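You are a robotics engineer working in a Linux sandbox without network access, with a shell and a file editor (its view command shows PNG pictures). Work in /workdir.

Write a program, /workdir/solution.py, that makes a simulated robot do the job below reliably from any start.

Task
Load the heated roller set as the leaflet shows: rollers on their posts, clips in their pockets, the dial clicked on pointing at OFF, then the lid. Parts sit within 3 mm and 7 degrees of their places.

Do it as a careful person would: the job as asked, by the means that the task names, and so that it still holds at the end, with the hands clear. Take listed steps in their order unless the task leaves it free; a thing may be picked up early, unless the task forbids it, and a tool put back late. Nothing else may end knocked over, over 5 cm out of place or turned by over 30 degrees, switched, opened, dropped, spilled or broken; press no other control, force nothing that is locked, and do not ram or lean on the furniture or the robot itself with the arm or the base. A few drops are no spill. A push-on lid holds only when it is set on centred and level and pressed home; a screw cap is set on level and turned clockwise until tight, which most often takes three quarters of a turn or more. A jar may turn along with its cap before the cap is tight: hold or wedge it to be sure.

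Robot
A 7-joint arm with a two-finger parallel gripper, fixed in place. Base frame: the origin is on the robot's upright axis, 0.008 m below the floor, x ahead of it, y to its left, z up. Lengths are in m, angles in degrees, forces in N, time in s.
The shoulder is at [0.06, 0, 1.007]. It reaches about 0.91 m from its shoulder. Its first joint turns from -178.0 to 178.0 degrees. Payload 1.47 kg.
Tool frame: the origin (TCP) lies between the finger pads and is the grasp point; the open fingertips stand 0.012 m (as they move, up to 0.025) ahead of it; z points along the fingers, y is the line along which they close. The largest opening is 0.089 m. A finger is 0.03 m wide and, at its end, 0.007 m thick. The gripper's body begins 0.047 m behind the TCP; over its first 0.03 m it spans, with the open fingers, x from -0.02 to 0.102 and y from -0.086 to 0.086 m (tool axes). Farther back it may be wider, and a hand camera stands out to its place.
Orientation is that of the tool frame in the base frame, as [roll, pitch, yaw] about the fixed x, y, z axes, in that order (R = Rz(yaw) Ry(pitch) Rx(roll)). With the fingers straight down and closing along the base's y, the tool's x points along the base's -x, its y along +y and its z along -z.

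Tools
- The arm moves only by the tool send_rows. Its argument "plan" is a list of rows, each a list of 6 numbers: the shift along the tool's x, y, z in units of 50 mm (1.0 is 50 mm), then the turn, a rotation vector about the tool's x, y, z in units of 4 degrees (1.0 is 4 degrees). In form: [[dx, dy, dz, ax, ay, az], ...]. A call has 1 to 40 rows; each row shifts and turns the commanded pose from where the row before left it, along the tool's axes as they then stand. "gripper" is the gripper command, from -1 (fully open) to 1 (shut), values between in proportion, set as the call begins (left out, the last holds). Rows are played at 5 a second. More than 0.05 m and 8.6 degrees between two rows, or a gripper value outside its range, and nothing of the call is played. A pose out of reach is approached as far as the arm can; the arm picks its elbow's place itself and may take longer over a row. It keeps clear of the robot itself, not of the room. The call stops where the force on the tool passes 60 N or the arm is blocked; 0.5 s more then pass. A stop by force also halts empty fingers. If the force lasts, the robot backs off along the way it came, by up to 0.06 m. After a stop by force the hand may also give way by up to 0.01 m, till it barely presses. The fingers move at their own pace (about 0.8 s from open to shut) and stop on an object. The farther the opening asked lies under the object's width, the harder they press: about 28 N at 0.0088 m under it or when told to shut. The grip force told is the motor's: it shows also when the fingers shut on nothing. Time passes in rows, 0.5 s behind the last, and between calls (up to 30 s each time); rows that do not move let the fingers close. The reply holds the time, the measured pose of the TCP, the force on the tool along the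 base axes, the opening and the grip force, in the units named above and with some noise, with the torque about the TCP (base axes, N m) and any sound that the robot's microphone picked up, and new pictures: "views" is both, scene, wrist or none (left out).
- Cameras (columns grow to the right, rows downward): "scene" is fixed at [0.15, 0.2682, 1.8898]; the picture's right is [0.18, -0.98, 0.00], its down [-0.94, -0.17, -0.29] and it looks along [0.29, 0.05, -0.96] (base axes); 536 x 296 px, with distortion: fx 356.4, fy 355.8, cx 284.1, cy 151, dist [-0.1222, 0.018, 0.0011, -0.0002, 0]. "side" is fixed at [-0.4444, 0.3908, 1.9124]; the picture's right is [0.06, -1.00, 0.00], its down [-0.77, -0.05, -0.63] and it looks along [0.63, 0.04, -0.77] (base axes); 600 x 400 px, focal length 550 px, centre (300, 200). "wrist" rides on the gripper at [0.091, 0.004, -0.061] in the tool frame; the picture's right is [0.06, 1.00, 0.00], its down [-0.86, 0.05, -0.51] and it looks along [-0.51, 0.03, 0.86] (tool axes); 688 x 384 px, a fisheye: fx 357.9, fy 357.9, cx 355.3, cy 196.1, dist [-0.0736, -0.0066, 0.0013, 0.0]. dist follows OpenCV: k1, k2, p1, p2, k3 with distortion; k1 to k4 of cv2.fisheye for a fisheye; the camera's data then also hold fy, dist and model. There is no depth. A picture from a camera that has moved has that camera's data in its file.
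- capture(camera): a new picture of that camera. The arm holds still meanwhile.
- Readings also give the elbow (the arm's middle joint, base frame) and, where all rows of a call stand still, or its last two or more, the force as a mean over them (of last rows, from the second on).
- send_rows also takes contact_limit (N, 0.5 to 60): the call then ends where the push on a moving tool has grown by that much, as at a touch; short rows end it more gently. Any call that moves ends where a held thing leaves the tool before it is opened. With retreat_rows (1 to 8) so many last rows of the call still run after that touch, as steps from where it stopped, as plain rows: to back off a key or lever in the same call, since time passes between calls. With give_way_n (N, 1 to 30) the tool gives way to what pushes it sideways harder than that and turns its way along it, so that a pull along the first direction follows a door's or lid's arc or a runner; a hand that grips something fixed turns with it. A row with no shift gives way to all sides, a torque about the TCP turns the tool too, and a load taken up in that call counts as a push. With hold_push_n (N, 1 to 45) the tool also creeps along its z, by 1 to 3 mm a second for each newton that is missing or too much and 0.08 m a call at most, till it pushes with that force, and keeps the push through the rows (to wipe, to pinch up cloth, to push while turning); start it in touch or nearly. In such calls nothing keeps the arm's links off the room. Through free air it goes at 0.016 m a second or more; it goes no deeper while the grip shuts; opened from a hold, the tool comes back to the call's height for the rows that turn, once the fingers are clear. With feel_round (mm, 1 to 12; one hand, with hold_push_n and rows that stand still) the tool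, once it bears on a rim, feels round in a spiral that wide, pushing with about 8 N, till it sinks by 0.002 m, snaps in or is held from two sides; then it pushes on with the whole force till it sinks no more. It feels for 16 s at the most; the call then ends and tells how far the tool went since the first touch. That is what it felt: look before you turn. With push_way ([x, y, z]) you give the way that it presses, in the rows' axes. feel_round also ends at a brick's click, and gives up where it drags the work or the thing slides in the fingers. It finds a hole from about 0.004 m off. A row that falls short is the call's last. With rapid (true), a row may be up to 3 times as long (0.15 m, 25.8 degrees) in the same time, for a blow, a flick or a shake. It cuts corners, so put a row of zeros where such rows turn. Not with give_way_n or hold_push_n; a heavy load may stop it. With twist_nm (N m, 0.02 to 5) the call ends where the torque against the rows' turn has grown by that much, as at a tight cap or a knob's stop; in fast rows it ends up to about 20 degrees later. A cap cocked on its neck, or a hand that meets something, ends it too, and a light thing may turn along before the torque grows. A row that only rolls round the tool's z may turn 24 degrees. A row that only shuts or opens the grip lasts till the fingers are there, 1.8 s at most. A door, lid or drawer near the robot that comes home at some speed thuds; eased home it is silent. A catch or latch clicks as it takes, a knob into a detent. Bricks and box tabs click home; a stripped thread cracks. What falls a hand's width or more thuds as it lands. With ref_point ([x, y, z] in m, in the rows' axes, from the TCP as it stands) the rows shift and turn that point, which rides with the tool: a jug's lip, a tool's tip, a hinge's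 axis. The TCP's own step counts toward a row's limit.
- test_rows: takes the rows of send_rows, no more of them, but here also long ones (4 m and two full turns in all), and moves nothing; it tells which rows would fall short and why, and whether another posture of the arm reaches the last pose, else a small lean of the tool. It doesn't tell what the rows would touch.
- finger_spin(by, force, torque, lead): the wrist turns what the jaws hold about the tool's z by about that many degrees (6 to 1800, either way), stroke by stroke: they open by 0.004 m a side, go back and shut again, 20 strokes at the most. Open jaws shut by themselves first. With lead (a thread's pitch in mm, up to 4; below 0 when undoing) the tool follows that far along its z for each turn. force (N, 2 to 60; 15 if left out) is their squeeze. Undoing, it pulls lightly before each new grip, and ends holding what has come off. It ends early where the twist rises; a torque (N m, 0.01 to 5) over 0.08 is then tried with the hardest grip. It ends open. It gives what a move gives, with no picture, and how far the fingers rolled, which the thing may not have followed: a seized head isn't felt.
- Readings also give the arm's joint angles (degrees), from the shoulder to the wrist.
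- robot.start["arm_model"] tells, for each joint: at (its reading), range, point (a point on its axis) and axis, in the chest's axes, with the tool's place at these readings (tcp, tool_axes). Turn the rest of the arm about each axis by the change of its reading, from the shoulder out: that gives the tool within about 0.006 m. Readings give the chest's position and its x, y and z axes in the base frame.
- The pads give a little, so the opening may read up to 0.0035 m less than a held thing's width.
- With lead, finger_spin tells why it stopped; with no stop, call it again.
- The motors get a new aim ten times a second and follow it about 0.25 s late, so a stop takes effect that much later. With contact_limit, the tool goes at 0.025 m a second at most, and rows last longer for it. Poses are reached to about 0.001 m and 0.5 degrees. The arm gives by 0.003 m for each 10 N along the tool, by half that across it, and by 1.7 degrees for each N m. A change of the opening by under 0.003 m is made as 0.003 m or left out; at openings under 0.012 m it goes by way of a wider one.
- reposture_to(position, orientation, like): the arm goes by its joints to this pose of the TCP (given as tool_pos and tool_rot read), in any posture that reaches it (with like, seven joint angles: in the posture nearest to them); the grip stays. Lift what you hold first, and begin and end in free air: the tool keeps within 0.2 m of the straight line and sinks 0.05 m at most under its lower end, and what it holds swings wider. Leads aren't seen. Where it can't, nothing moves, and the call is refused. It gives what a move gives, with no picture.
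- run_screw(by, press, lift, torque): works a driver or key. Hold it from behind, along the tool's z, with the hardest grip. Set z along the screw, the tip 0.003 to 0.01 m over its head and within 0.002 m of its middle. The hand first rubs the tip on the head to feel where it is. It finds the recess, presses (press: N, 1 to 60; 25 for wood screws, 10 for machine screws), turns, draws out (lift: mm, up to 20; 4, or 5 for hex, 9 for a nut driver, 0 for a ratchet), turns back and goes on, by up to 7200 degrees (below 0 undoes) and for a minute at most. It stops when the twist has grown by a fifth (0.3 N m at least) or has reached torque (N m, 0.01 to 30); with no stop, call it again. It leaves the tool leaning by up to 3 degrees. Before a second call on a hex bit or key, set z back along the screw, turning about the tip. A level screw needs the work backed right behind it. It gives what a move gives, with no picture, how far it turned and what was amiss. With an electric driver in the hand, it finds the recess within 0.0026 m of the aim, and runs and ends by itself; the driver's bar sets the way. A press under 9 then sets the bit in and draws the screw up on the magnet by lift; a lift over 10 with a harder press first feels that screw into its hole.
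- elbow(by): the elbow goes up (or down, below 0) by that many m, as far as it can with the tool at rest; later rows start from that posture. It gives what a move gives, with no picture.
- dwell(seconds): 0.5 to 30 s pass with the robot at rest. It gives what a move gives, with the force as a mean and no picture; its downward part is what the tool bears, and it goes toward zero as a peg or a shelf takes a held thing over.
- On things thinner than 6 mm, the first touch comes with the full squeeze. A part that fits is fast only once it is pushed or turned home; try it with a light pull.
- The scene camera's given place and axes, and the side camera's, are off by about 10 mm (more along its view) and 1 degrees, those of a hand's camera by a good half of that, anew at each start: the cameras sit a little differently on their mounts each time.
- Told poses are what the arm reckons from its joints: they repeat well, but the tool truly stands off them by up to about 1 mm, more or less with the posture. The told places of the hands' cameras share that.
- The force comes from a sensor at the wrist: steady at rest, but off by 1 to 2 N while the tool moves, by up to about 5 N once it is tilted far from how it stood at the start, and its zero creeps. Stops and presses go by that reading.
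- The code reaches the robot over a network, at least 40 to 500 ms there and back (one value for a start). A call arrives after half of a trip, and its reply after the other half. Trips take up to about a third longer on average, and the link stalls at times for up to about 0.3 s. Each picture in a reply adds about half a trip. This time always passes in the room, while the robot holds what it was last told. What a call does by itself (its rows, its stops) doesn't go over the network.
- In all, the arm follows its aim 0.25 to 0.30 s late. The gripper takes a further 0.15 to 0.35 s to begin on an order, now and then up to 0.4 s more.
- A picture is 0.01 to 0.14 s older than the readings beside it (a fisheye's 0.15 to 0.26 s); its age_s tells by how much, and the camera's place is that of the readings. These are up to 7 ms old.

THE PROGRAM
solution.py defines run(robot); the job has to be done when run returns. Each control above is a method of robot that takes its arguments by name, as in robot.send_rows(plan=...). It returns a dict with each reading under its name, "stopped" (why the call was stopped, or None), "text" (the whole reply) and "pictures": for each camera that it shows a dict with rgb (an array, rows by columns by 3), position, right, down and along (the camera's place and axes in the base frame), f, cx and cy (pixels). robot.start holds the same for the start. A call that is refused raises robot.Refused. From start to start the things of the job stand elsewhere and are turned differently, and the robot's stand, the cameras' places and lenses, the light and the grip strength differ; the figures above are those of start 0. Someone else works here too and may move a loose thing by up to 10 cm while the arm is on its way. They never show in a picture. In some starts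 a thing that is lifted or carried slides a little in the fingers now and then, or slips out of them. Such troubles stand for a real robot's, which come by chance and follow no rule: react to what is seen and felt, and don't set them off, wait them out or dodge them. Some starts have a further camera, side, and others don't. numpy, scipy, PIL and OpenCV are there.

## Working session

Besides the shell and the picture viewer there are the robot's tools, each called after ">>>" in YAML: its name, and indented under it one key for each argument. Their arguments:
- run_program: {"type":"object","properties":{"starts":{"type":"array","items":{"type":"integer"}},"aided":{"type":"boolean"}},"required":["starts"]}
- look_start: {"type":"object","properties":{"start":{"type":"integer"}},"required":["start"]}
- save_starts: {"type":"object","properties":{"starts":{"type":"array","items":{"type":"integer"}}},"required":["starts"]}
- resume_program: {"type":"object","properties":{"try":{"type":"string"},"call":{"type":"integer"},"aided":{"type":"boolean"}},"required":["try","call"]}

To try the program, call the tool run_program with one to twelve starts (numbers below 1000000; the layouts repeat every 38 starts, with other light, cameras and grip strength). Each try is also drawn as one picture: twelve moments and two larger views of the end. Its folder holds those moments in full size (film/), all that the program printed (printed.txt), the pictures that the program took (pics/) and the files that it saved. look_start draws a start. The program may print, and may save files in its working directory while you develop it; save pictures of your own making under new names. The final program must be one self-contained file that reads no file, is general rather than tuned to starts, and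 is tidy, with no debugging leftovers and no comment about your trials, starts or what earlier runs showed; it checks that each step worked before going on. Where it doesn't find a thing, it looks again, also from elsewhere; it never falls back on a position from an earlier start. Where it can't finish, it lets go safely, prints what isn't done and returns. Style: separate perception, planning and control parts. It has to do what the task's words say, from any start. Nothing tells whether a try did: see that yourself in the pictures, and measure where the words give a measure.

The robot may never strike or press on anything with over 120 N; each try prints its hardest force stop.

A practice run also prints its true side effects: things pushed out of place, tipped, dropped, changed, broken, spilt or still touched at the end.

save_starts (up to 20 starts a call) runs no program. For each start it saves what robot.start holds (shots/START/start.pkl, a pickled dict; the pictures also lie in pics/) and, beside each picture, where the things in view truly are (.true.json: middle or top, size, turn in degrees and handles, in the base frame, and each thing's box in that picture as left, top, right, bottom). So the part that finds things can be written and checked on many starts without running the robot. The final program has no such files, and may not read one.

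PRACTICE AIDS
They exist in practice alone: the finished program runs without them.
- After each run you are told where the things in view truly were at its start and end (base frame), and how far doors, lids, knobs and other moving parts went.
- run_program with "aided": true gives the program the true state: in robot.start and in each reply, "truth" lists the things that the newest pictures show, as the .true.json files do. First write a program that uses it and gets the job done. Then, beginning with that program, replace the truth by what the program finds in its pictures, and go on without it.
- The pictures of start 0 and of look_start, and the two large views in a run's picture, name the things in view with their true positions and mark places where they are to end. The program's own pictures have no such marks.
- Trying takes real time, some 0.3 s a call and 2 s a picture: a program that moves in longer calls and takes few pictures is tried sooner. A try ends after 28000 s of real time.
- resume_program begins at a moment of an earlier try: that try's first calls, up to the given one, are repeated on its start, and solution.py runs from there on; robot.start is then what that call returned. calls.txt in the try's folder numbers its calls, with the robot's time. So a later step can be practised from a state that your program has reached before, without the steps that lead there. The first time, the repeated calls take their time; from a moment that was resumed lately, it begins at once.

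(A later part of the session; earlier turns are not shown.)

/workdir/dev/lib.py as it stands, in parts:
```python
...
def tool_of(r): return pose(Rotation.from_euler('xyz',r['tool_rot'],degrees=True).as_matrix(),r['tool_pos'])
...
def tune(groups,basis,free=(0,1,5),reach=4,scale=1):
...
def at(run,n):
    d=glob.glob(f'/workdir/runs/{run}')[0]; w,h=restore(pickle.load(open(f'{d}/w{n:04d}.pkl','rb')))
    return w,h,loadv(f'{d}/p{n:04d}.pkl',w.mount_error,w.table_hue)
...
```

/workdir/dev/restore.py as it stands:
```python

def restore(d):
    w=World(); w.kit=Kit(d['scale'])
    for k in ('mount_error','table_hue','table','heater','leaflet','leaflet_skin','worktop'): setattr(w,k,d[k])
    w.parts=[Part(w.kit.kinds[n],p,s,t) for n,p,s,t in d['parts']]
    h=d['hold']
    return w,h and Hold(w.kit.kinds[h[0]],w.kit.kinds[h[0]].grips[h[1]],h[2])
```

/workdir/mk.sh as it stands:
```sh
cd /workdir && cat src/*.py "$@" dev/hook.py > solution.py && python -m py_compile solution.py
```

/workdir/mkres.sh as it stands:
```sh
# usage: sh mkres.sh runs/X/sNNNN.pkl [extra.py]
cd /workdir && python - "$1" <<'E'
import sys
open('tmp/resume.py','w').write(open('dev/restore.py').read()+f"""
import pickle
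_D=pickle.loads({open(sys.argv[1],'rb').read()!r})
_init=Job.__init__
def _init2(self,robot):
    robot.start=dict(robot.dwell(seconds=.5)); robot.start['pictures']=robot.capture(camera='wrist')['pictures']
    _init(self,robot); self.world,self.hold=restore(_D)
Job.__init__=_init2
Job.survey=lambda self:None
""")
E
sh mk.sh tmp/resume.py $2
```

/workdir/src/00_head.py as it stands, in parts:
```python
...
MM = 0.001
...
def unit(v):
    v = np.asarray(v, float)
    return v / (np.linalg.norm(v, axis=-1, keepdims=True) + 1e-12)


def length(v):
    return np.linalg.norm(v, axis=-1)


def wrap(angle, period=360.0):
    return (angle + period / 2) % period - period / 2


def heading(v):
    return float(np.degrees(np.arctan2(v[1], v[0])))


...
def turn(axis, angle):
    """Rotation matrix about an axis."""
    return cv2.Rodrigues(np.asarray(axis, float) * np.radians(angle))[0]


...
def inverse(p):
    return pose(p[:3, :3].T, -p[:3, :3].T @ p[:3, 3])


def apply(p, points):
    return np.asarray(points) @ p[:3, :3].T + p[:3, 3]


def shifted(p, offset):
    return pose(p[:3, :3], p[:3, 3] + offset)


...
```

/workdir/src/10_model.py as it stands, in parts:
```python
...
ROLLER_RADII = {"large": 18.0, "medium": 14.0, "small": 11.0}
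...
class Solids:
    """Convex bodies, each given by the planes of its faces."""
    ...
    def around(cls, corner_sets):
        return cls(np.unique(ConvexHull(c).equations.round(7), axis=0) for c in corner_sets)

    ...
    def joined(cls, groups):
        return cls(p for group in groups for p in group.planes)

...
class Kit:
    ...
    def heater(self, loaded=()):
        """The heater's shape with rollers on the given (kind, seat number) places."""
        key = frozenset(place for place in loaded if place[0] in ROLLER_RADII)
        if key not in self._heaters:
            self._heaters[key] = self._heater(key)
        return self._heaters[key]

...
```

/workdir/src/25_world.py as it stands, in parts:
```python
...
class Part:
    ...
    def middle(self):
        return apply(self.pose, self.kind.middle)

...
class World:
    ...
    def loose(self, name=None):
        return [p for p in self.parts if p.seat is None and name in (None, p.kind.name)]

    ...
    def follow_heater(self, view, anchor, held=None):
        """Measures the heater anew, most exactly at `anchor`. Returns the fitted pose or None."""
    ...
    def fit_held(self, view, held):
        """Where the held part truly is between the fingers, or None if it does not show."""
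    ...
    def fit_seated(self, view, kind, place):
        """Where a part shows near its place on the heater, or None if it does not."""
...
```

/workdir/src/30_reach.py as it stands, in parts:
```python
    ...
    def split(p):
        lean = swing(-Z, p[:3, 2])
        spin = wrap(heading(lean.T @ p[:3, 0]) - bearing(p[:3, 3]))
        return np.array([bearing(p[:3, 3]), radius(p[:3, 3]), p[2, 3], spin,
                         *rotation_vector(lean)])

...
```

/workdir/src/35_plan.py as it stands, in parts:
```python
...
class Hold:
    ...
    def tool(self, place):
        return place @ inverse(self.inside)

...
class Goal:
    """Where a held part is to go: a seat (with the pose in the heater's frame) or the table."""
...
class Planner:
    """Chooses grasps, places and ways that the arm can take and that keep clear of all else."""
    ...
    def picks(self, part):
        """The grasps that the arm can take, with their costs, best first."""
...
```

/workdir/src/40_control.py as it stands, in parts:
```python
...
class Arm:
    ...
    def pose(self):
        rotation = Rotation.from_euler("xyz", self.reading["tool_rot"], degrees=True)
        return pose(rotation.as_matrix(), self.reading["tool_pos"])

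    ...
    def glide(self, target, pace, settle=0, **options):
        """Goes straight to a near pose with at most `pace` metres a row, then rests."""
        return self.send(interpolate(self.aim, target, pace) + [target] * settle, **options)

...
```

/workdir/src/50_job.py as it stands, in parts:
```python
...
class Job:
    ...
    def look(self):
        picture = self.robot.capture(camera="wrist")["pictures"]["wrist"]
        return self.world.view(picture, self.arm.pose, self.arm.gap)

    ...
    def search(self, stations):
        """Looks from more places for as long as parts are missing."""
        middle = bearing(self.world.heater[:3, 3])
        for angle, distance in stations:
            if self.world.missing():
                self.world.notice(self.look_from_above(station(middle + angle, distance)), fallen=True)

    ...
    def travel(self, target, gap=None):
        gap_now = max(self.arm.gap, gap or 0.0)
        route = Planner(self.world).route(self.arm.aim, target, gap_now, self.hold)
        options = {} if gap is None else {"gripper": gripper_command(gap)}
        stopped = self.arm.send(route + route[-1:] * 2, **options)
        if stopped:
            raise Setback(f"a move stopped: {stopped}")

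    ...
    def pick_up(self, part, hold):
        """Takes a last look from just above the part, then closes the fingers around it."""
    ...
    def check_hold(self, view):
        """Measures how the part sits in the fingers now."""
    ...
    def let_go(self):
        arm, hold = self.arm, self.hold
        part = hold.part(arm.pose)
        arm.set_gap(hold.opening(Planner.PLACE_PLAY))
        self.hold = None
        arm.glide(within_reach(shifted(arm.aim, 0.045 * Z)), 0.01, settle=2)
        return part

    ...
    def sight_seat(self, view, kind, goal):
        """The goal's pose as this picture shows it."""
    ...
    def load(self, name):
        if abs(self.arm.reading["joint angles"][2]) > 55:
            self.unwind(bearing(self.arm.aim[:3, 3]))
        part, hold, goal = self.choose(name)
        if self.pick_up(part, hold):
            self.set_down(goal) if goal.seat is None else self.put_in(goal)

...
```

View /workdir/tmp/a.png

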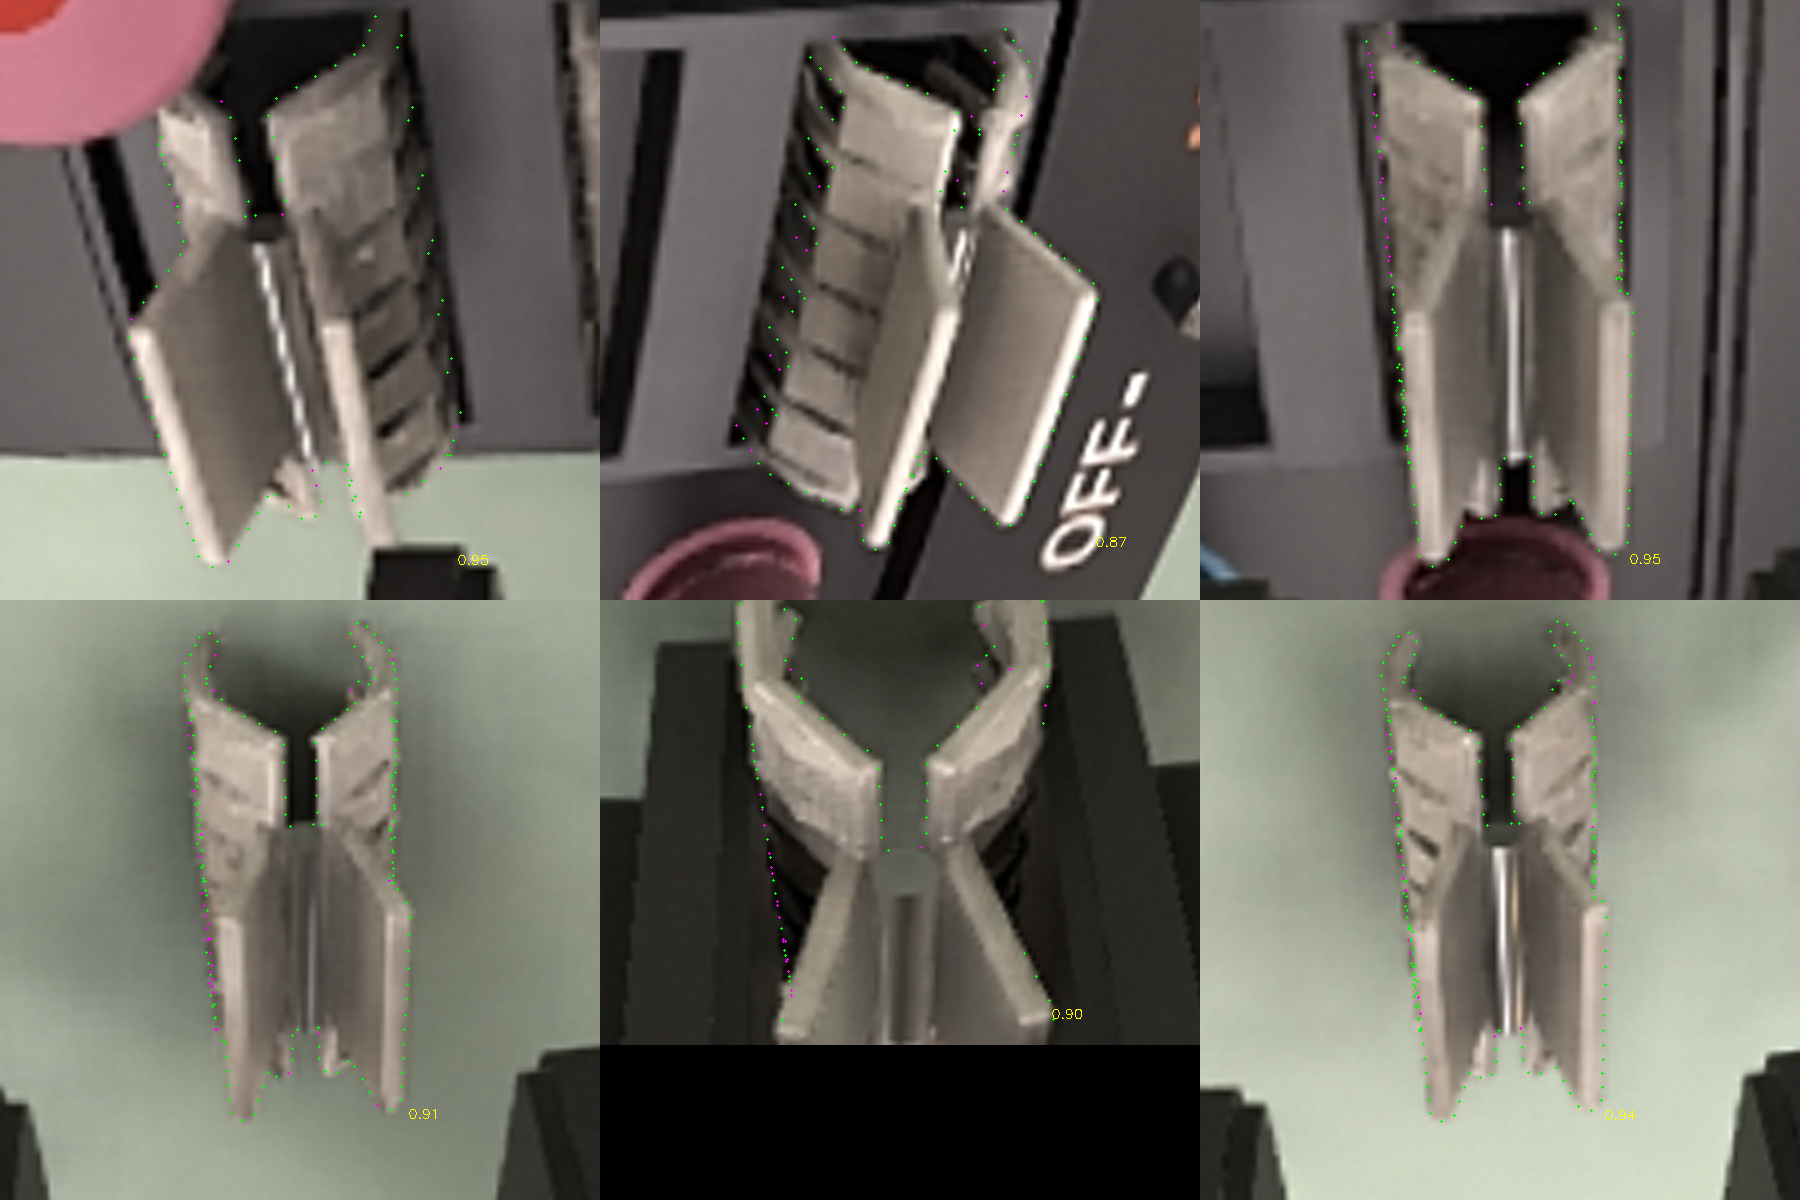

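```bash
cd /workdir && cat > tmp/t.py <<'EOF'
exec(open('/workdir/dev/lib.py').read())
import re,copy
def linked(runs,name):
  groups=[]
  for run in runs:
    L=open(f'runs/{run}/log.txt').read().split('\n'); pk=None;c=0
    for l in L:
        if l.startswith(' pick #'): pk=int(l.split()[1][1:]); T=None
        if "'gripper': 1.0" in l and pk and T is None:
            T=tool_of({'tool_pos':eval(re.search(r'p=(\[.*?\])',l)[1]),'tool_rot':eval(re.search(r' r=(\[.*?\])',l)[1])})
        if l.startswith(' held #') and pk:
            n=int(l.split()[1][1:])
            if not os.path.exists(f'runs/{run}/w{n:04d}.pkl'): break
            w,h,v=at(run,n)
            if h.kind.name==name and float(l.split()[2][2:])>.9 and c<5:
                _,_,v0=at(run,pk); P=pickle.load(open(f'runs/{run}/f{pk:04d}_pick.pkl','rb'))[0]
                M=T@inverse(v.tool); v.pose=M@v.pose; v.fingers=v.fingers.at(M); c+=1
                groups.append((h.kind.shape,P,w.kit.scale,[v0,v]))
            pk=None
  return groups
runs=('013_start38','012_start38','012_start39','012_start40','012_start51')
G=linked(runs,'clip')
w,h,v1=at('013_start38',81); w2,_,v2=at('012_start38',234); k=w.kit.kinds['clip']
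for seat in (0,3):
    vs=[]
    for run,n in (('013_start38',81),('012_start38',234)):
        ww,_,v=at(run,n); F=ww.follow_heater(v,k.seats[seat][:3,3]); M=w.heater@inverse(F); v.pose=M@v.pose; v.fingers=v.fingers.at(M)
        vs.append((v,Solids.joined([Solids.around([apply(p.pose,p.kind.hull[0]) for p in ww.parts if p.kind.name!='clip']),Solids(ww.kit.heater().solids.planes[:2]).at(ww.heater)])))
    G+=[(k.shape,w.heater@k.seats[seat],w.kit.scale,vs)]*3
def basis(p,paints,m):
    sx=np.sign(p[:,0])[:,None]*X; sy=np.sign(p[:,1])[:,None]*Y; ax=abs(p[:,0]); z=p[:,2]; f=lambda c:c[:,None].astype(float)
    return dict(shx=sx*f((ax>19)&(z>14)),teethx=sx*f((ax>19)&(z<=14)),wingx=sx*f((ax>12.5)&(ax<13.1)&(z>22.7)),hingex=sx*f((ax>11.9)&(ax<12.1)),
       shy=sy*f((z>14)&(z<22.7)),ty=sy*f(z<=14),wy=sy*f(z>24.6))
print(len(G)); tune(G,basis); tune(G,lambda *a:{**basis(*a),'z':np.ones((len(a[0]),1))*Z,'zs':a[0]*Z/36})
for name in ROLLER_RADII:
    def b2(p,paints,m):
        f=lambda c:c[:,None].astype(float); r=unit(p*(1,1,0)); z=p[:,2]
        return dict(body=r*f(~m&(z>3)&(z<60)),foot=r*f(z<=3),top=r*f(~m&(z>=60)),dot=r*f(m),dotz=Z*f(m),topz=Z*f(~m&(z>=60)))
    tune(linked(runs,name),b2,free=(0,1))
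EOF
python tmp/t.py
```

```text
26
shx=0.07(0.04) teethx=0.06(0.04) wingx=-0.14(0.04) hingex=0.31(0.10) shy=0.07(0.01) ty=-0.04(0.01) wy=0.00(0.02) med 0.77 0.71
shx=-0.03(0.04) teethx=-0.03(0.04) wingx=-0.21(0.04) hingex=0.22(0.10) shy=0.04(0.02) ty=-0.10(0.02) wy=-0.03(0.02) z=0.62(0.09) zs=-0.15(0.09) med 0.77 0.7
body=0.12(0.02) foot=0.15(0.04) top=-0.04(0.04) dot=0.06(0.02) dotz=0.84(0.06) topz=0.84(0.07) med 0.8 0.55
body=-0.05(0.03) foot=0.13(0.04) top=-0.02(0.03) dot=0.07(0.03) dotz=0.87(0.07) topz=0.63(0.07) med 0.64 0.51
body=0.14(0.02) foot=0.23(0.04) top=0.06(0.04) dot=0.04(0.04) dotz=0.65(0.07) topz=0.32(0.09) med 0.62 0.49
```

```bash
cd /workdir && cat > dev/exp3.py <<'EOF'
def _exp(self):
    arm,w=self.arm,self.world
    for seat,near,yaw in ((2,(0.166,0.5),153),(1,(0.11,0.43),-27)):
        part=min(w.loose('clip'),key=lambda p:length(p.middle[:2]-near)); k=part.kind
        g=k.grips[0]; g.height,g.depth,g.floor,g.width=11*MM,2*MM,0,0.0207
        hold=Planner(w,part).picks(part)[0][1]
        self.pick_up(part,hold)
        goal=min([Goal(k.seats[seat]@pose(turn(Z,s)),seat) for s in (0,180)],key=lambda g:abs(wrap(heading(hold.tool(w.heater@g.place)[:3,0])-yaw)))
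        self.travel(hold.tool(shifted(w.heater@goal.place,0.028*Z)))
        v=self.look(); self.check_hold(v); place=self.sight_seat(v,k,goal)
        def report(tag):
            R=arm.pose[:3,:3].T; a=R@(hold.part(arm.pose).pose-place)[:3,3]/MM
            v=self.look(); P=w.fit_held(v,hold.part(v.tool)); F=w.follow_heater(v,apply(goal.place,k.mouth*Z),hold.part(v.tool))
            print('R',tag,'told',a.round(1),'seen',None if P is None else (R@(P-F@goal.place)[:3,3]/MM).round(1),'F',(R@arm.force).round(1),'cam',((inverse(v.tool)@v.told)[:3,3]/MM).round(1))
        for h in (18,12,8,3):
            arm.aim=arm.pose; arm.glide(hold.tool(shifted(place,h*MM*Z)),0.002,contact_limit=3,settle=2); report(h)
        base=arm.aim
        for d in (-1,-2,-3,-4,0,1,-1.5):
            arm.glide(shifted(base,d*MM*base[:3,0]),0.001,settle=2); report(f'x{d}')
        self.let_go(); v=self.look(); place=self.sight_seat(v,k,goal); w.fit_seated(v,k,place); w.parts.append(Part(k,place,seat=seat))
Job.run=_exp
EOF
sh mkres.sh runs/012_start38/s0234.pkl dev/exp3.py
```

```text
(no output)
```

>>> resume_program:
  try: "012_start38"
  call: 234

```text
start 38: the program ran to its end; ended at 530 s after 66 calls; force stops 0; side effects: the hand isn't clear of hr clip0; picture: runs/014_start38/film.png
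truly, at the start (base frame, m): roller heater middle [0.468, 0.372, 0.793], turned -27.0 degrees; large heated roller middle [0.259, 0.411, 0.779], turned -37.0 degrees; large heated roller middle [0.331, 0.506, 0.779], turned 177.0 degrees; large heated roller middle [0.564, 0.085, 0.779], turned 116.0 degrees; large heated roller middle [0.367, 0.6, 0.779], turned -159.0 degrees; medium heated roller middle [0.619, 0.096, 0.779], turned -65.0 degrees; medium heated roller middle [0.313, 0.253, 0.779], turned -37.0 degrees; medium heated roller middle [0.247, 0.503, 0.779], turned -171.0 degrees; medium heated roller middle [0.717, 0.219, 0.779], turned -96.0 degrees; small heated roller middle [0.558, 0.168, 0.779], turned -78.0 degrees; small heated roller middle [0.169, 0.383, 0.779], turned -33.0 degrees; small heated roller middle [0.46, 0.205, 0.779], turned -42.0 degrees; small heated roller middle [0.627, 0.255, 0.779], turned 61.0 degrees; white roller clip middle [0.111, 0.434, 0.766], turned -72.0 degrees; white roller clip middle [0.167, 0.501, 0.766], turned -78.0 degrees; white roller clip middle [0.241, 0.624, 0.766], turned 176.0 degrees
truly, at the end (base frame, m): roller heater middle [0.468, 0.372, 0.793], turned -27.0 degrees; large heated roller middle [0.448, 0.455, 0.824], turned -94.0 degrees; large heated roller middle [0.401, 0.479, 0.824], turned -124.0 degrees; large heated roller middle [0.54, 0.408, 0.824], turned 111.0 degrees; large heated roller middle [0.494, 0.431, 0.824], turned -176.0 degrees; medium heated roller middle [0.378, 0.434, 0.824], turned -23.0 degrees; medium heated roller middle [0.425, 0.411, 0.824], turned -29.0 degrees; medium heated roller middle [0.472, 0.388, 0.824], turned 146.0 degrees; medium heated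 roller middle [0.519, 0.364, 0.824], turned -77.0 degrees; small heated roller middle [0.406, 0.372, 0.824], turned -50.0 degrees; small heated roller middle [0.359, 0.396, 0.824], turned -57.0 degrees; small heated roller middle [0.499, 0.325, 0.824], turned -40.0 degrees; small heated roller middle [0.452, 0.349, 0.824], turned 79.0 degrees; white roller clip middle [0.581, 0.357, 0.847], turned 153.0 degrees; white roller clip middle [0.563, 0.327, 0.811], turned -27.0 degrees; white roller clip middle [0.549, 0.298, 0.811], turned 153.0 degrees
R 3 told [  1.5  -0.5 -35.1] seen [  1.6  -0.5 -35.2] F [-0.  -0.  -0.7] cam [ 90.    4.4 -56.2]
R x-1 told [  0.9  -0.4 -35.1] seen [  0.7  -0.2 -35.4] F [ 0.1  0.3 -0.1] cam [ 89.7   4.4 -55.9]
R x-2 told [ -0.2   0.1 -35.3] seen [ -0.3   0.1 -35.3] F [0.1 0.2 0.1] cam [ 90.    4.4 -55.9]
R x-3 told [ -1.9  -0.6 -35.3] seen [ -1.9  -0.4 -35.3] F [0.  0.1 0.2] cam [ 90.1   4.6 -55.8]
R x-4 told [ -2.9  -0.3 -35.2] seen [ -2.6  -0.1 -35.3] F [0.1 0.1 0.2] cam [ 90.3   4.6 -56.1]
R x0 told [  1.6  -0.4 -35.1] seen [  1.6  -0.4 -35.4] F [ 0.   0.3 -0.1] cam [ 89.8   4.5 -56.2]
R x1 told [  2.8   0.2 -35.2] seen [  2.8   0.3 -35.4] F [-0.1  0.1  0. ] cam [ 89.9   4.6 -55.9]
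R x-1.5 told [  0.1  -0.4 -35.2] seen [  0.2  -0.3 -35.3] F [0.  0.4 0.2] cam [ 90.2   4.7 -56.2]
 cpu 4
```

```bash
cd /workdir && grep  '^R\|seated\|Err' runs/014_start38/log.txt | cut -c1-120;  grep -m8 '^ he' runs/014_start38/log.txt
```

```text
R 18 told [  0.    0.8 -18.2] seen [  0.2   0.9 -18.1] F [-0.1 -0.2 -0.2] cam [ 90.3   4.8 -55.9]
R 12 told [ -0.4  -0.1 -11.3] seen [ -0.4  -0.3 -11.3] F [-0.1 -0.2  0.1] cam [ 90.    4.8 -56. ]
R 8 told [ 0.3  0.2 -9.2] seen [ 0.5  0.1 -9.2] F [ 0.3 -1.  -2.3] cam [ 90.    4.3 -56.1]
R 3 told [ 0.3  0.2 -9.2] seen [ 0.3  0.1 -9.3] F [-0.2 -0.3 -0.5] cam [ 90.    4.3 -56.1]
R x-1 told [-0.8  0.7 -9. ] seen [-0.7  0.4 -9.2] F [-0.1 -0.3  0. ] cam [ 90.3   4.3 -56.2]
R x-2 told [-2.  0. -9.] seen [-1.7 -0.1 -9.4] F [-0.1 -0.4  0. ] cam [ 90.    4.6 -56.4]
R x-3 told [-2.9  0.2 -9.1] seen [-2.8  0.2 -9.4] F [-0.  -0.4  0. ] cam [ 89.9   4.7 -56.1]
R x-4 told [-4.   0.4 -9.3] seen [-3.8  0.6 -9.5] F [-0.1 -0.4 -0.2] cam [ 90.3   4.9 -56.1]
R x0 told [-0.3  0.5 -9.1] seen [-0.1  0.1 -9.2] F [-0.1 -0.4  0.1] cam [ 90.4   4.5 -56.1]
R x1 told [ 0.8  0.2 -9.2] seen [ 0.8 -0.1 -9.3] F [-0.1 -0.3  0.2] cam [ 89.9   4.5 -56.1]
R x-1.5 told [-1.5  0.  -9.4] seen [-1.5 -0.1 -9.7] F [-0.  -0.3  0.3] cam [ 90.    4.6 -56.1]
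 seated #34 s=0.98 m=0.00 d=[-0.45 -0.49 -0.01] e=[-0.    0.   -0.14]
R 18 told [  2.4  -0.9 -35.2] seen [  2.4  -0.8 -35.3] F [ 0.   0.4 -1.2] cam [ 90.    4.5 -55.8]
R 12 told [  1.2  -0.6 -35.1] seen [  1.4  -0.6 -35.2] F [ 0.3  0.2 -1. ] cam [ 90.    4.4 -56.2]
R 8 told [  1.4  -0.7 -35.1] seen [  1.5  -0.7 -35.2] F [ 0.2  0.4 -0.5] cam [ 90.    4.4 -56.2]
R 3 told [  1.5  -0.5 -35.1] seen [  1.6  -0.5 -35.2] F [-0.  -0.  -0.7] cam [ 90.    4.4 -56.2]
R x-1 told [  0.9  -0.4 -35.1] seen [  0.7  -0.2 -35.4] F [ 0.1  0.3 -0.1] cam [ 89.7   4.4 -55.9]
R x-2 told [ -0.2   0.1 -35.3] seen [ -0.3   0.1 -35.3] F [0.1 0.2 0.1] cam [ 90.    4.4 -55.9]
R x-3 told [ -1.9  -0.6 -35.3] seen [ -1.9  -0.4 -35.3] F [0.  0.1 0.2] cam [ 90.1   4.6 -55.8]
R x-4 told [ -2.9  -0.3 -35.2] seen [ -2.6  -0.1 -35.3] F [0.1 0.1 0.2] cam [ 90.3   4.6 -56.1]
R x0 told [  1.6  -0.4 -35.1] seen [  1.6  -0.4 -35.4] F [ 0.   0.3 -0.1] cam [ 89.8   4.5 -56.2]
R x1 told [  2.8   0.2 -35.2] seen [  2.8   0.3 -35.4] F [-0.1  0.1  0. ] cam [ 89.9   4.6 -55.9]
R x-1.5 told [  0.1  -0.4 -35.2] seen [  0.2  -0.3 -35.3] F [0.  0.4 0.2] cam [ 90.2   4.7 -56.2]
 seated #66 s=0.77 m=0.00 d=[-0.39 -2.34  0.01] e=[0.   0.   0.59]
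 held #9 s=0.98 m=0.00 d=[-0.41  0.24 -1.29] e=[ 0.44  0.16 -0.  ]
 heater #9 s=0.95 m=0.94 d=[-0.04  0.21 -0.36] e=[-0.04 -0.24 -0.16]
 held #11 s=0.93 m=0.00 d=[0.27 0.14 0.25] e=[ 0.03  0.15 -0.  ]
 heater #11 s=0.91 m=0.90 d=[-0.01  0.07 -0.42] e=[-0.05 -0.17 -0.01]
 held #13 s=0.95 m=0.00 d=[0.01 0.16 0.1 ] e=[0.08 0.01 0.  ]
 heater #13 s=0.82 m=0.82 d=[-0.27  0.28 -0.49] e=[-0.07 -0.13 -0.02]
 held #15 s=0.97 m=0.00 d=[ 0.14 -0.25 -0.02] e=[-0.03  0.05 -0.  ]
 heater #15 s=0.85 m=0.88 d=[-0.11 -0.34 -0.46] e=[-0.06 -0.15 -0.01]
```

```bash
cd /workdir && cat > tmp/bias.py <<'EOF'
exec(open('/workdir/dev/lib.py').read())
import re,collections
np.set_printoptions(precision=2)
for run in sorted(sum([glob.glob(f'runs/{a}') for a in sys.argv[1:]],[])):
    D=collections.defaultdict(list)
    for l in open(f'{run}/log.txt'):
        if l.startswith(' choose'): name=l.split()[1]; name='roller' if name in ROLLER_RADII else name
        m=re.search(r' r=(\[.*?\])',l)
        if m: R=Rotation.from_euler('xyz',eval(m[1]),degrees=True).as_matrix(); R=turn(Z,heading(R[:,0]))
        v=[np.array(x.split(),float) for x in re.findall(r'\[([-0-9. ]*)\]',l)]
        if l.startswith(' mouth') and 'False' in l: D[name,'pos'].append((R.T@v[0])[:2]); D[name,'F'].append((R.T@v[1])[:2])
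        if l.startswith(' felt'): D[name,'felt'].append((R.T@v[0])[:2])
        if l.startswith(' held'): D[name,'held'].append(v[0])
        if l.startswith(' seated'): D[name,'seated'].append(v[0][:2])
        if l.startswith(' heater') and name=='roller': D[name,'hz'].append(v[0][2:])
    for n in ('roller','clip','dial','lid'):
        s=' '.join(f'{k[1]}={np.median(a,0)}' for k,a in D.items() if k[0]==n)
        if s and n in os.environ.get('K',n): print(run[5:],n,s)
EOF
python tmp/bias.py '012*'
```

```text
012_start38 roller held=[ 1.04  0.21 -1.66] hz=[-0.65] pos=[0.08 0.18] F=[-0.09 -0.14] seated=[ 0.32 -0.15] felt=[ 0.19 -0.47]
012_start38 clip held=[ 0.17  0.36 -1.12] pos=[-1.18 -0.07] F=[-1.05  0.09] seated=[-0.02  0.12]
012_start39 roller held=[ 0.73 -0.88 -1.06] hz=[-0.35] pos=[0.16 0.32] F=[ 0.28 -0.07] seated=[0.25 0.03]
012_start39 clip held=[-0.42 -0.89 -0.4 ] pos=[-1.12  0.12] F=[-0.05  0.15] seated=[-0.12 -0.17]
012_start40 roller held=[ 0.86  0.37 -1.19] hz=[-0.34] pos=[ 0.25 -0.32] F=[0.04 0.07] seated=[0.33 0.04]
012_start40 clip held=[ 0.08  0.38 -1.03] felt=[-1.62 -0.18] seated=[-0.29 -0.11] pos=[-0.75  0.36] F=[-0.24 -0.14]
012_start51 roller hz=[-0.12] held=[ 0.21  0.32 -0.34] pos=[ 0.02 -0.04] F=[ 0.4  -0.16] seated=[ 0.31 -0.06] felt=[ 0.5  -0.47]
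```

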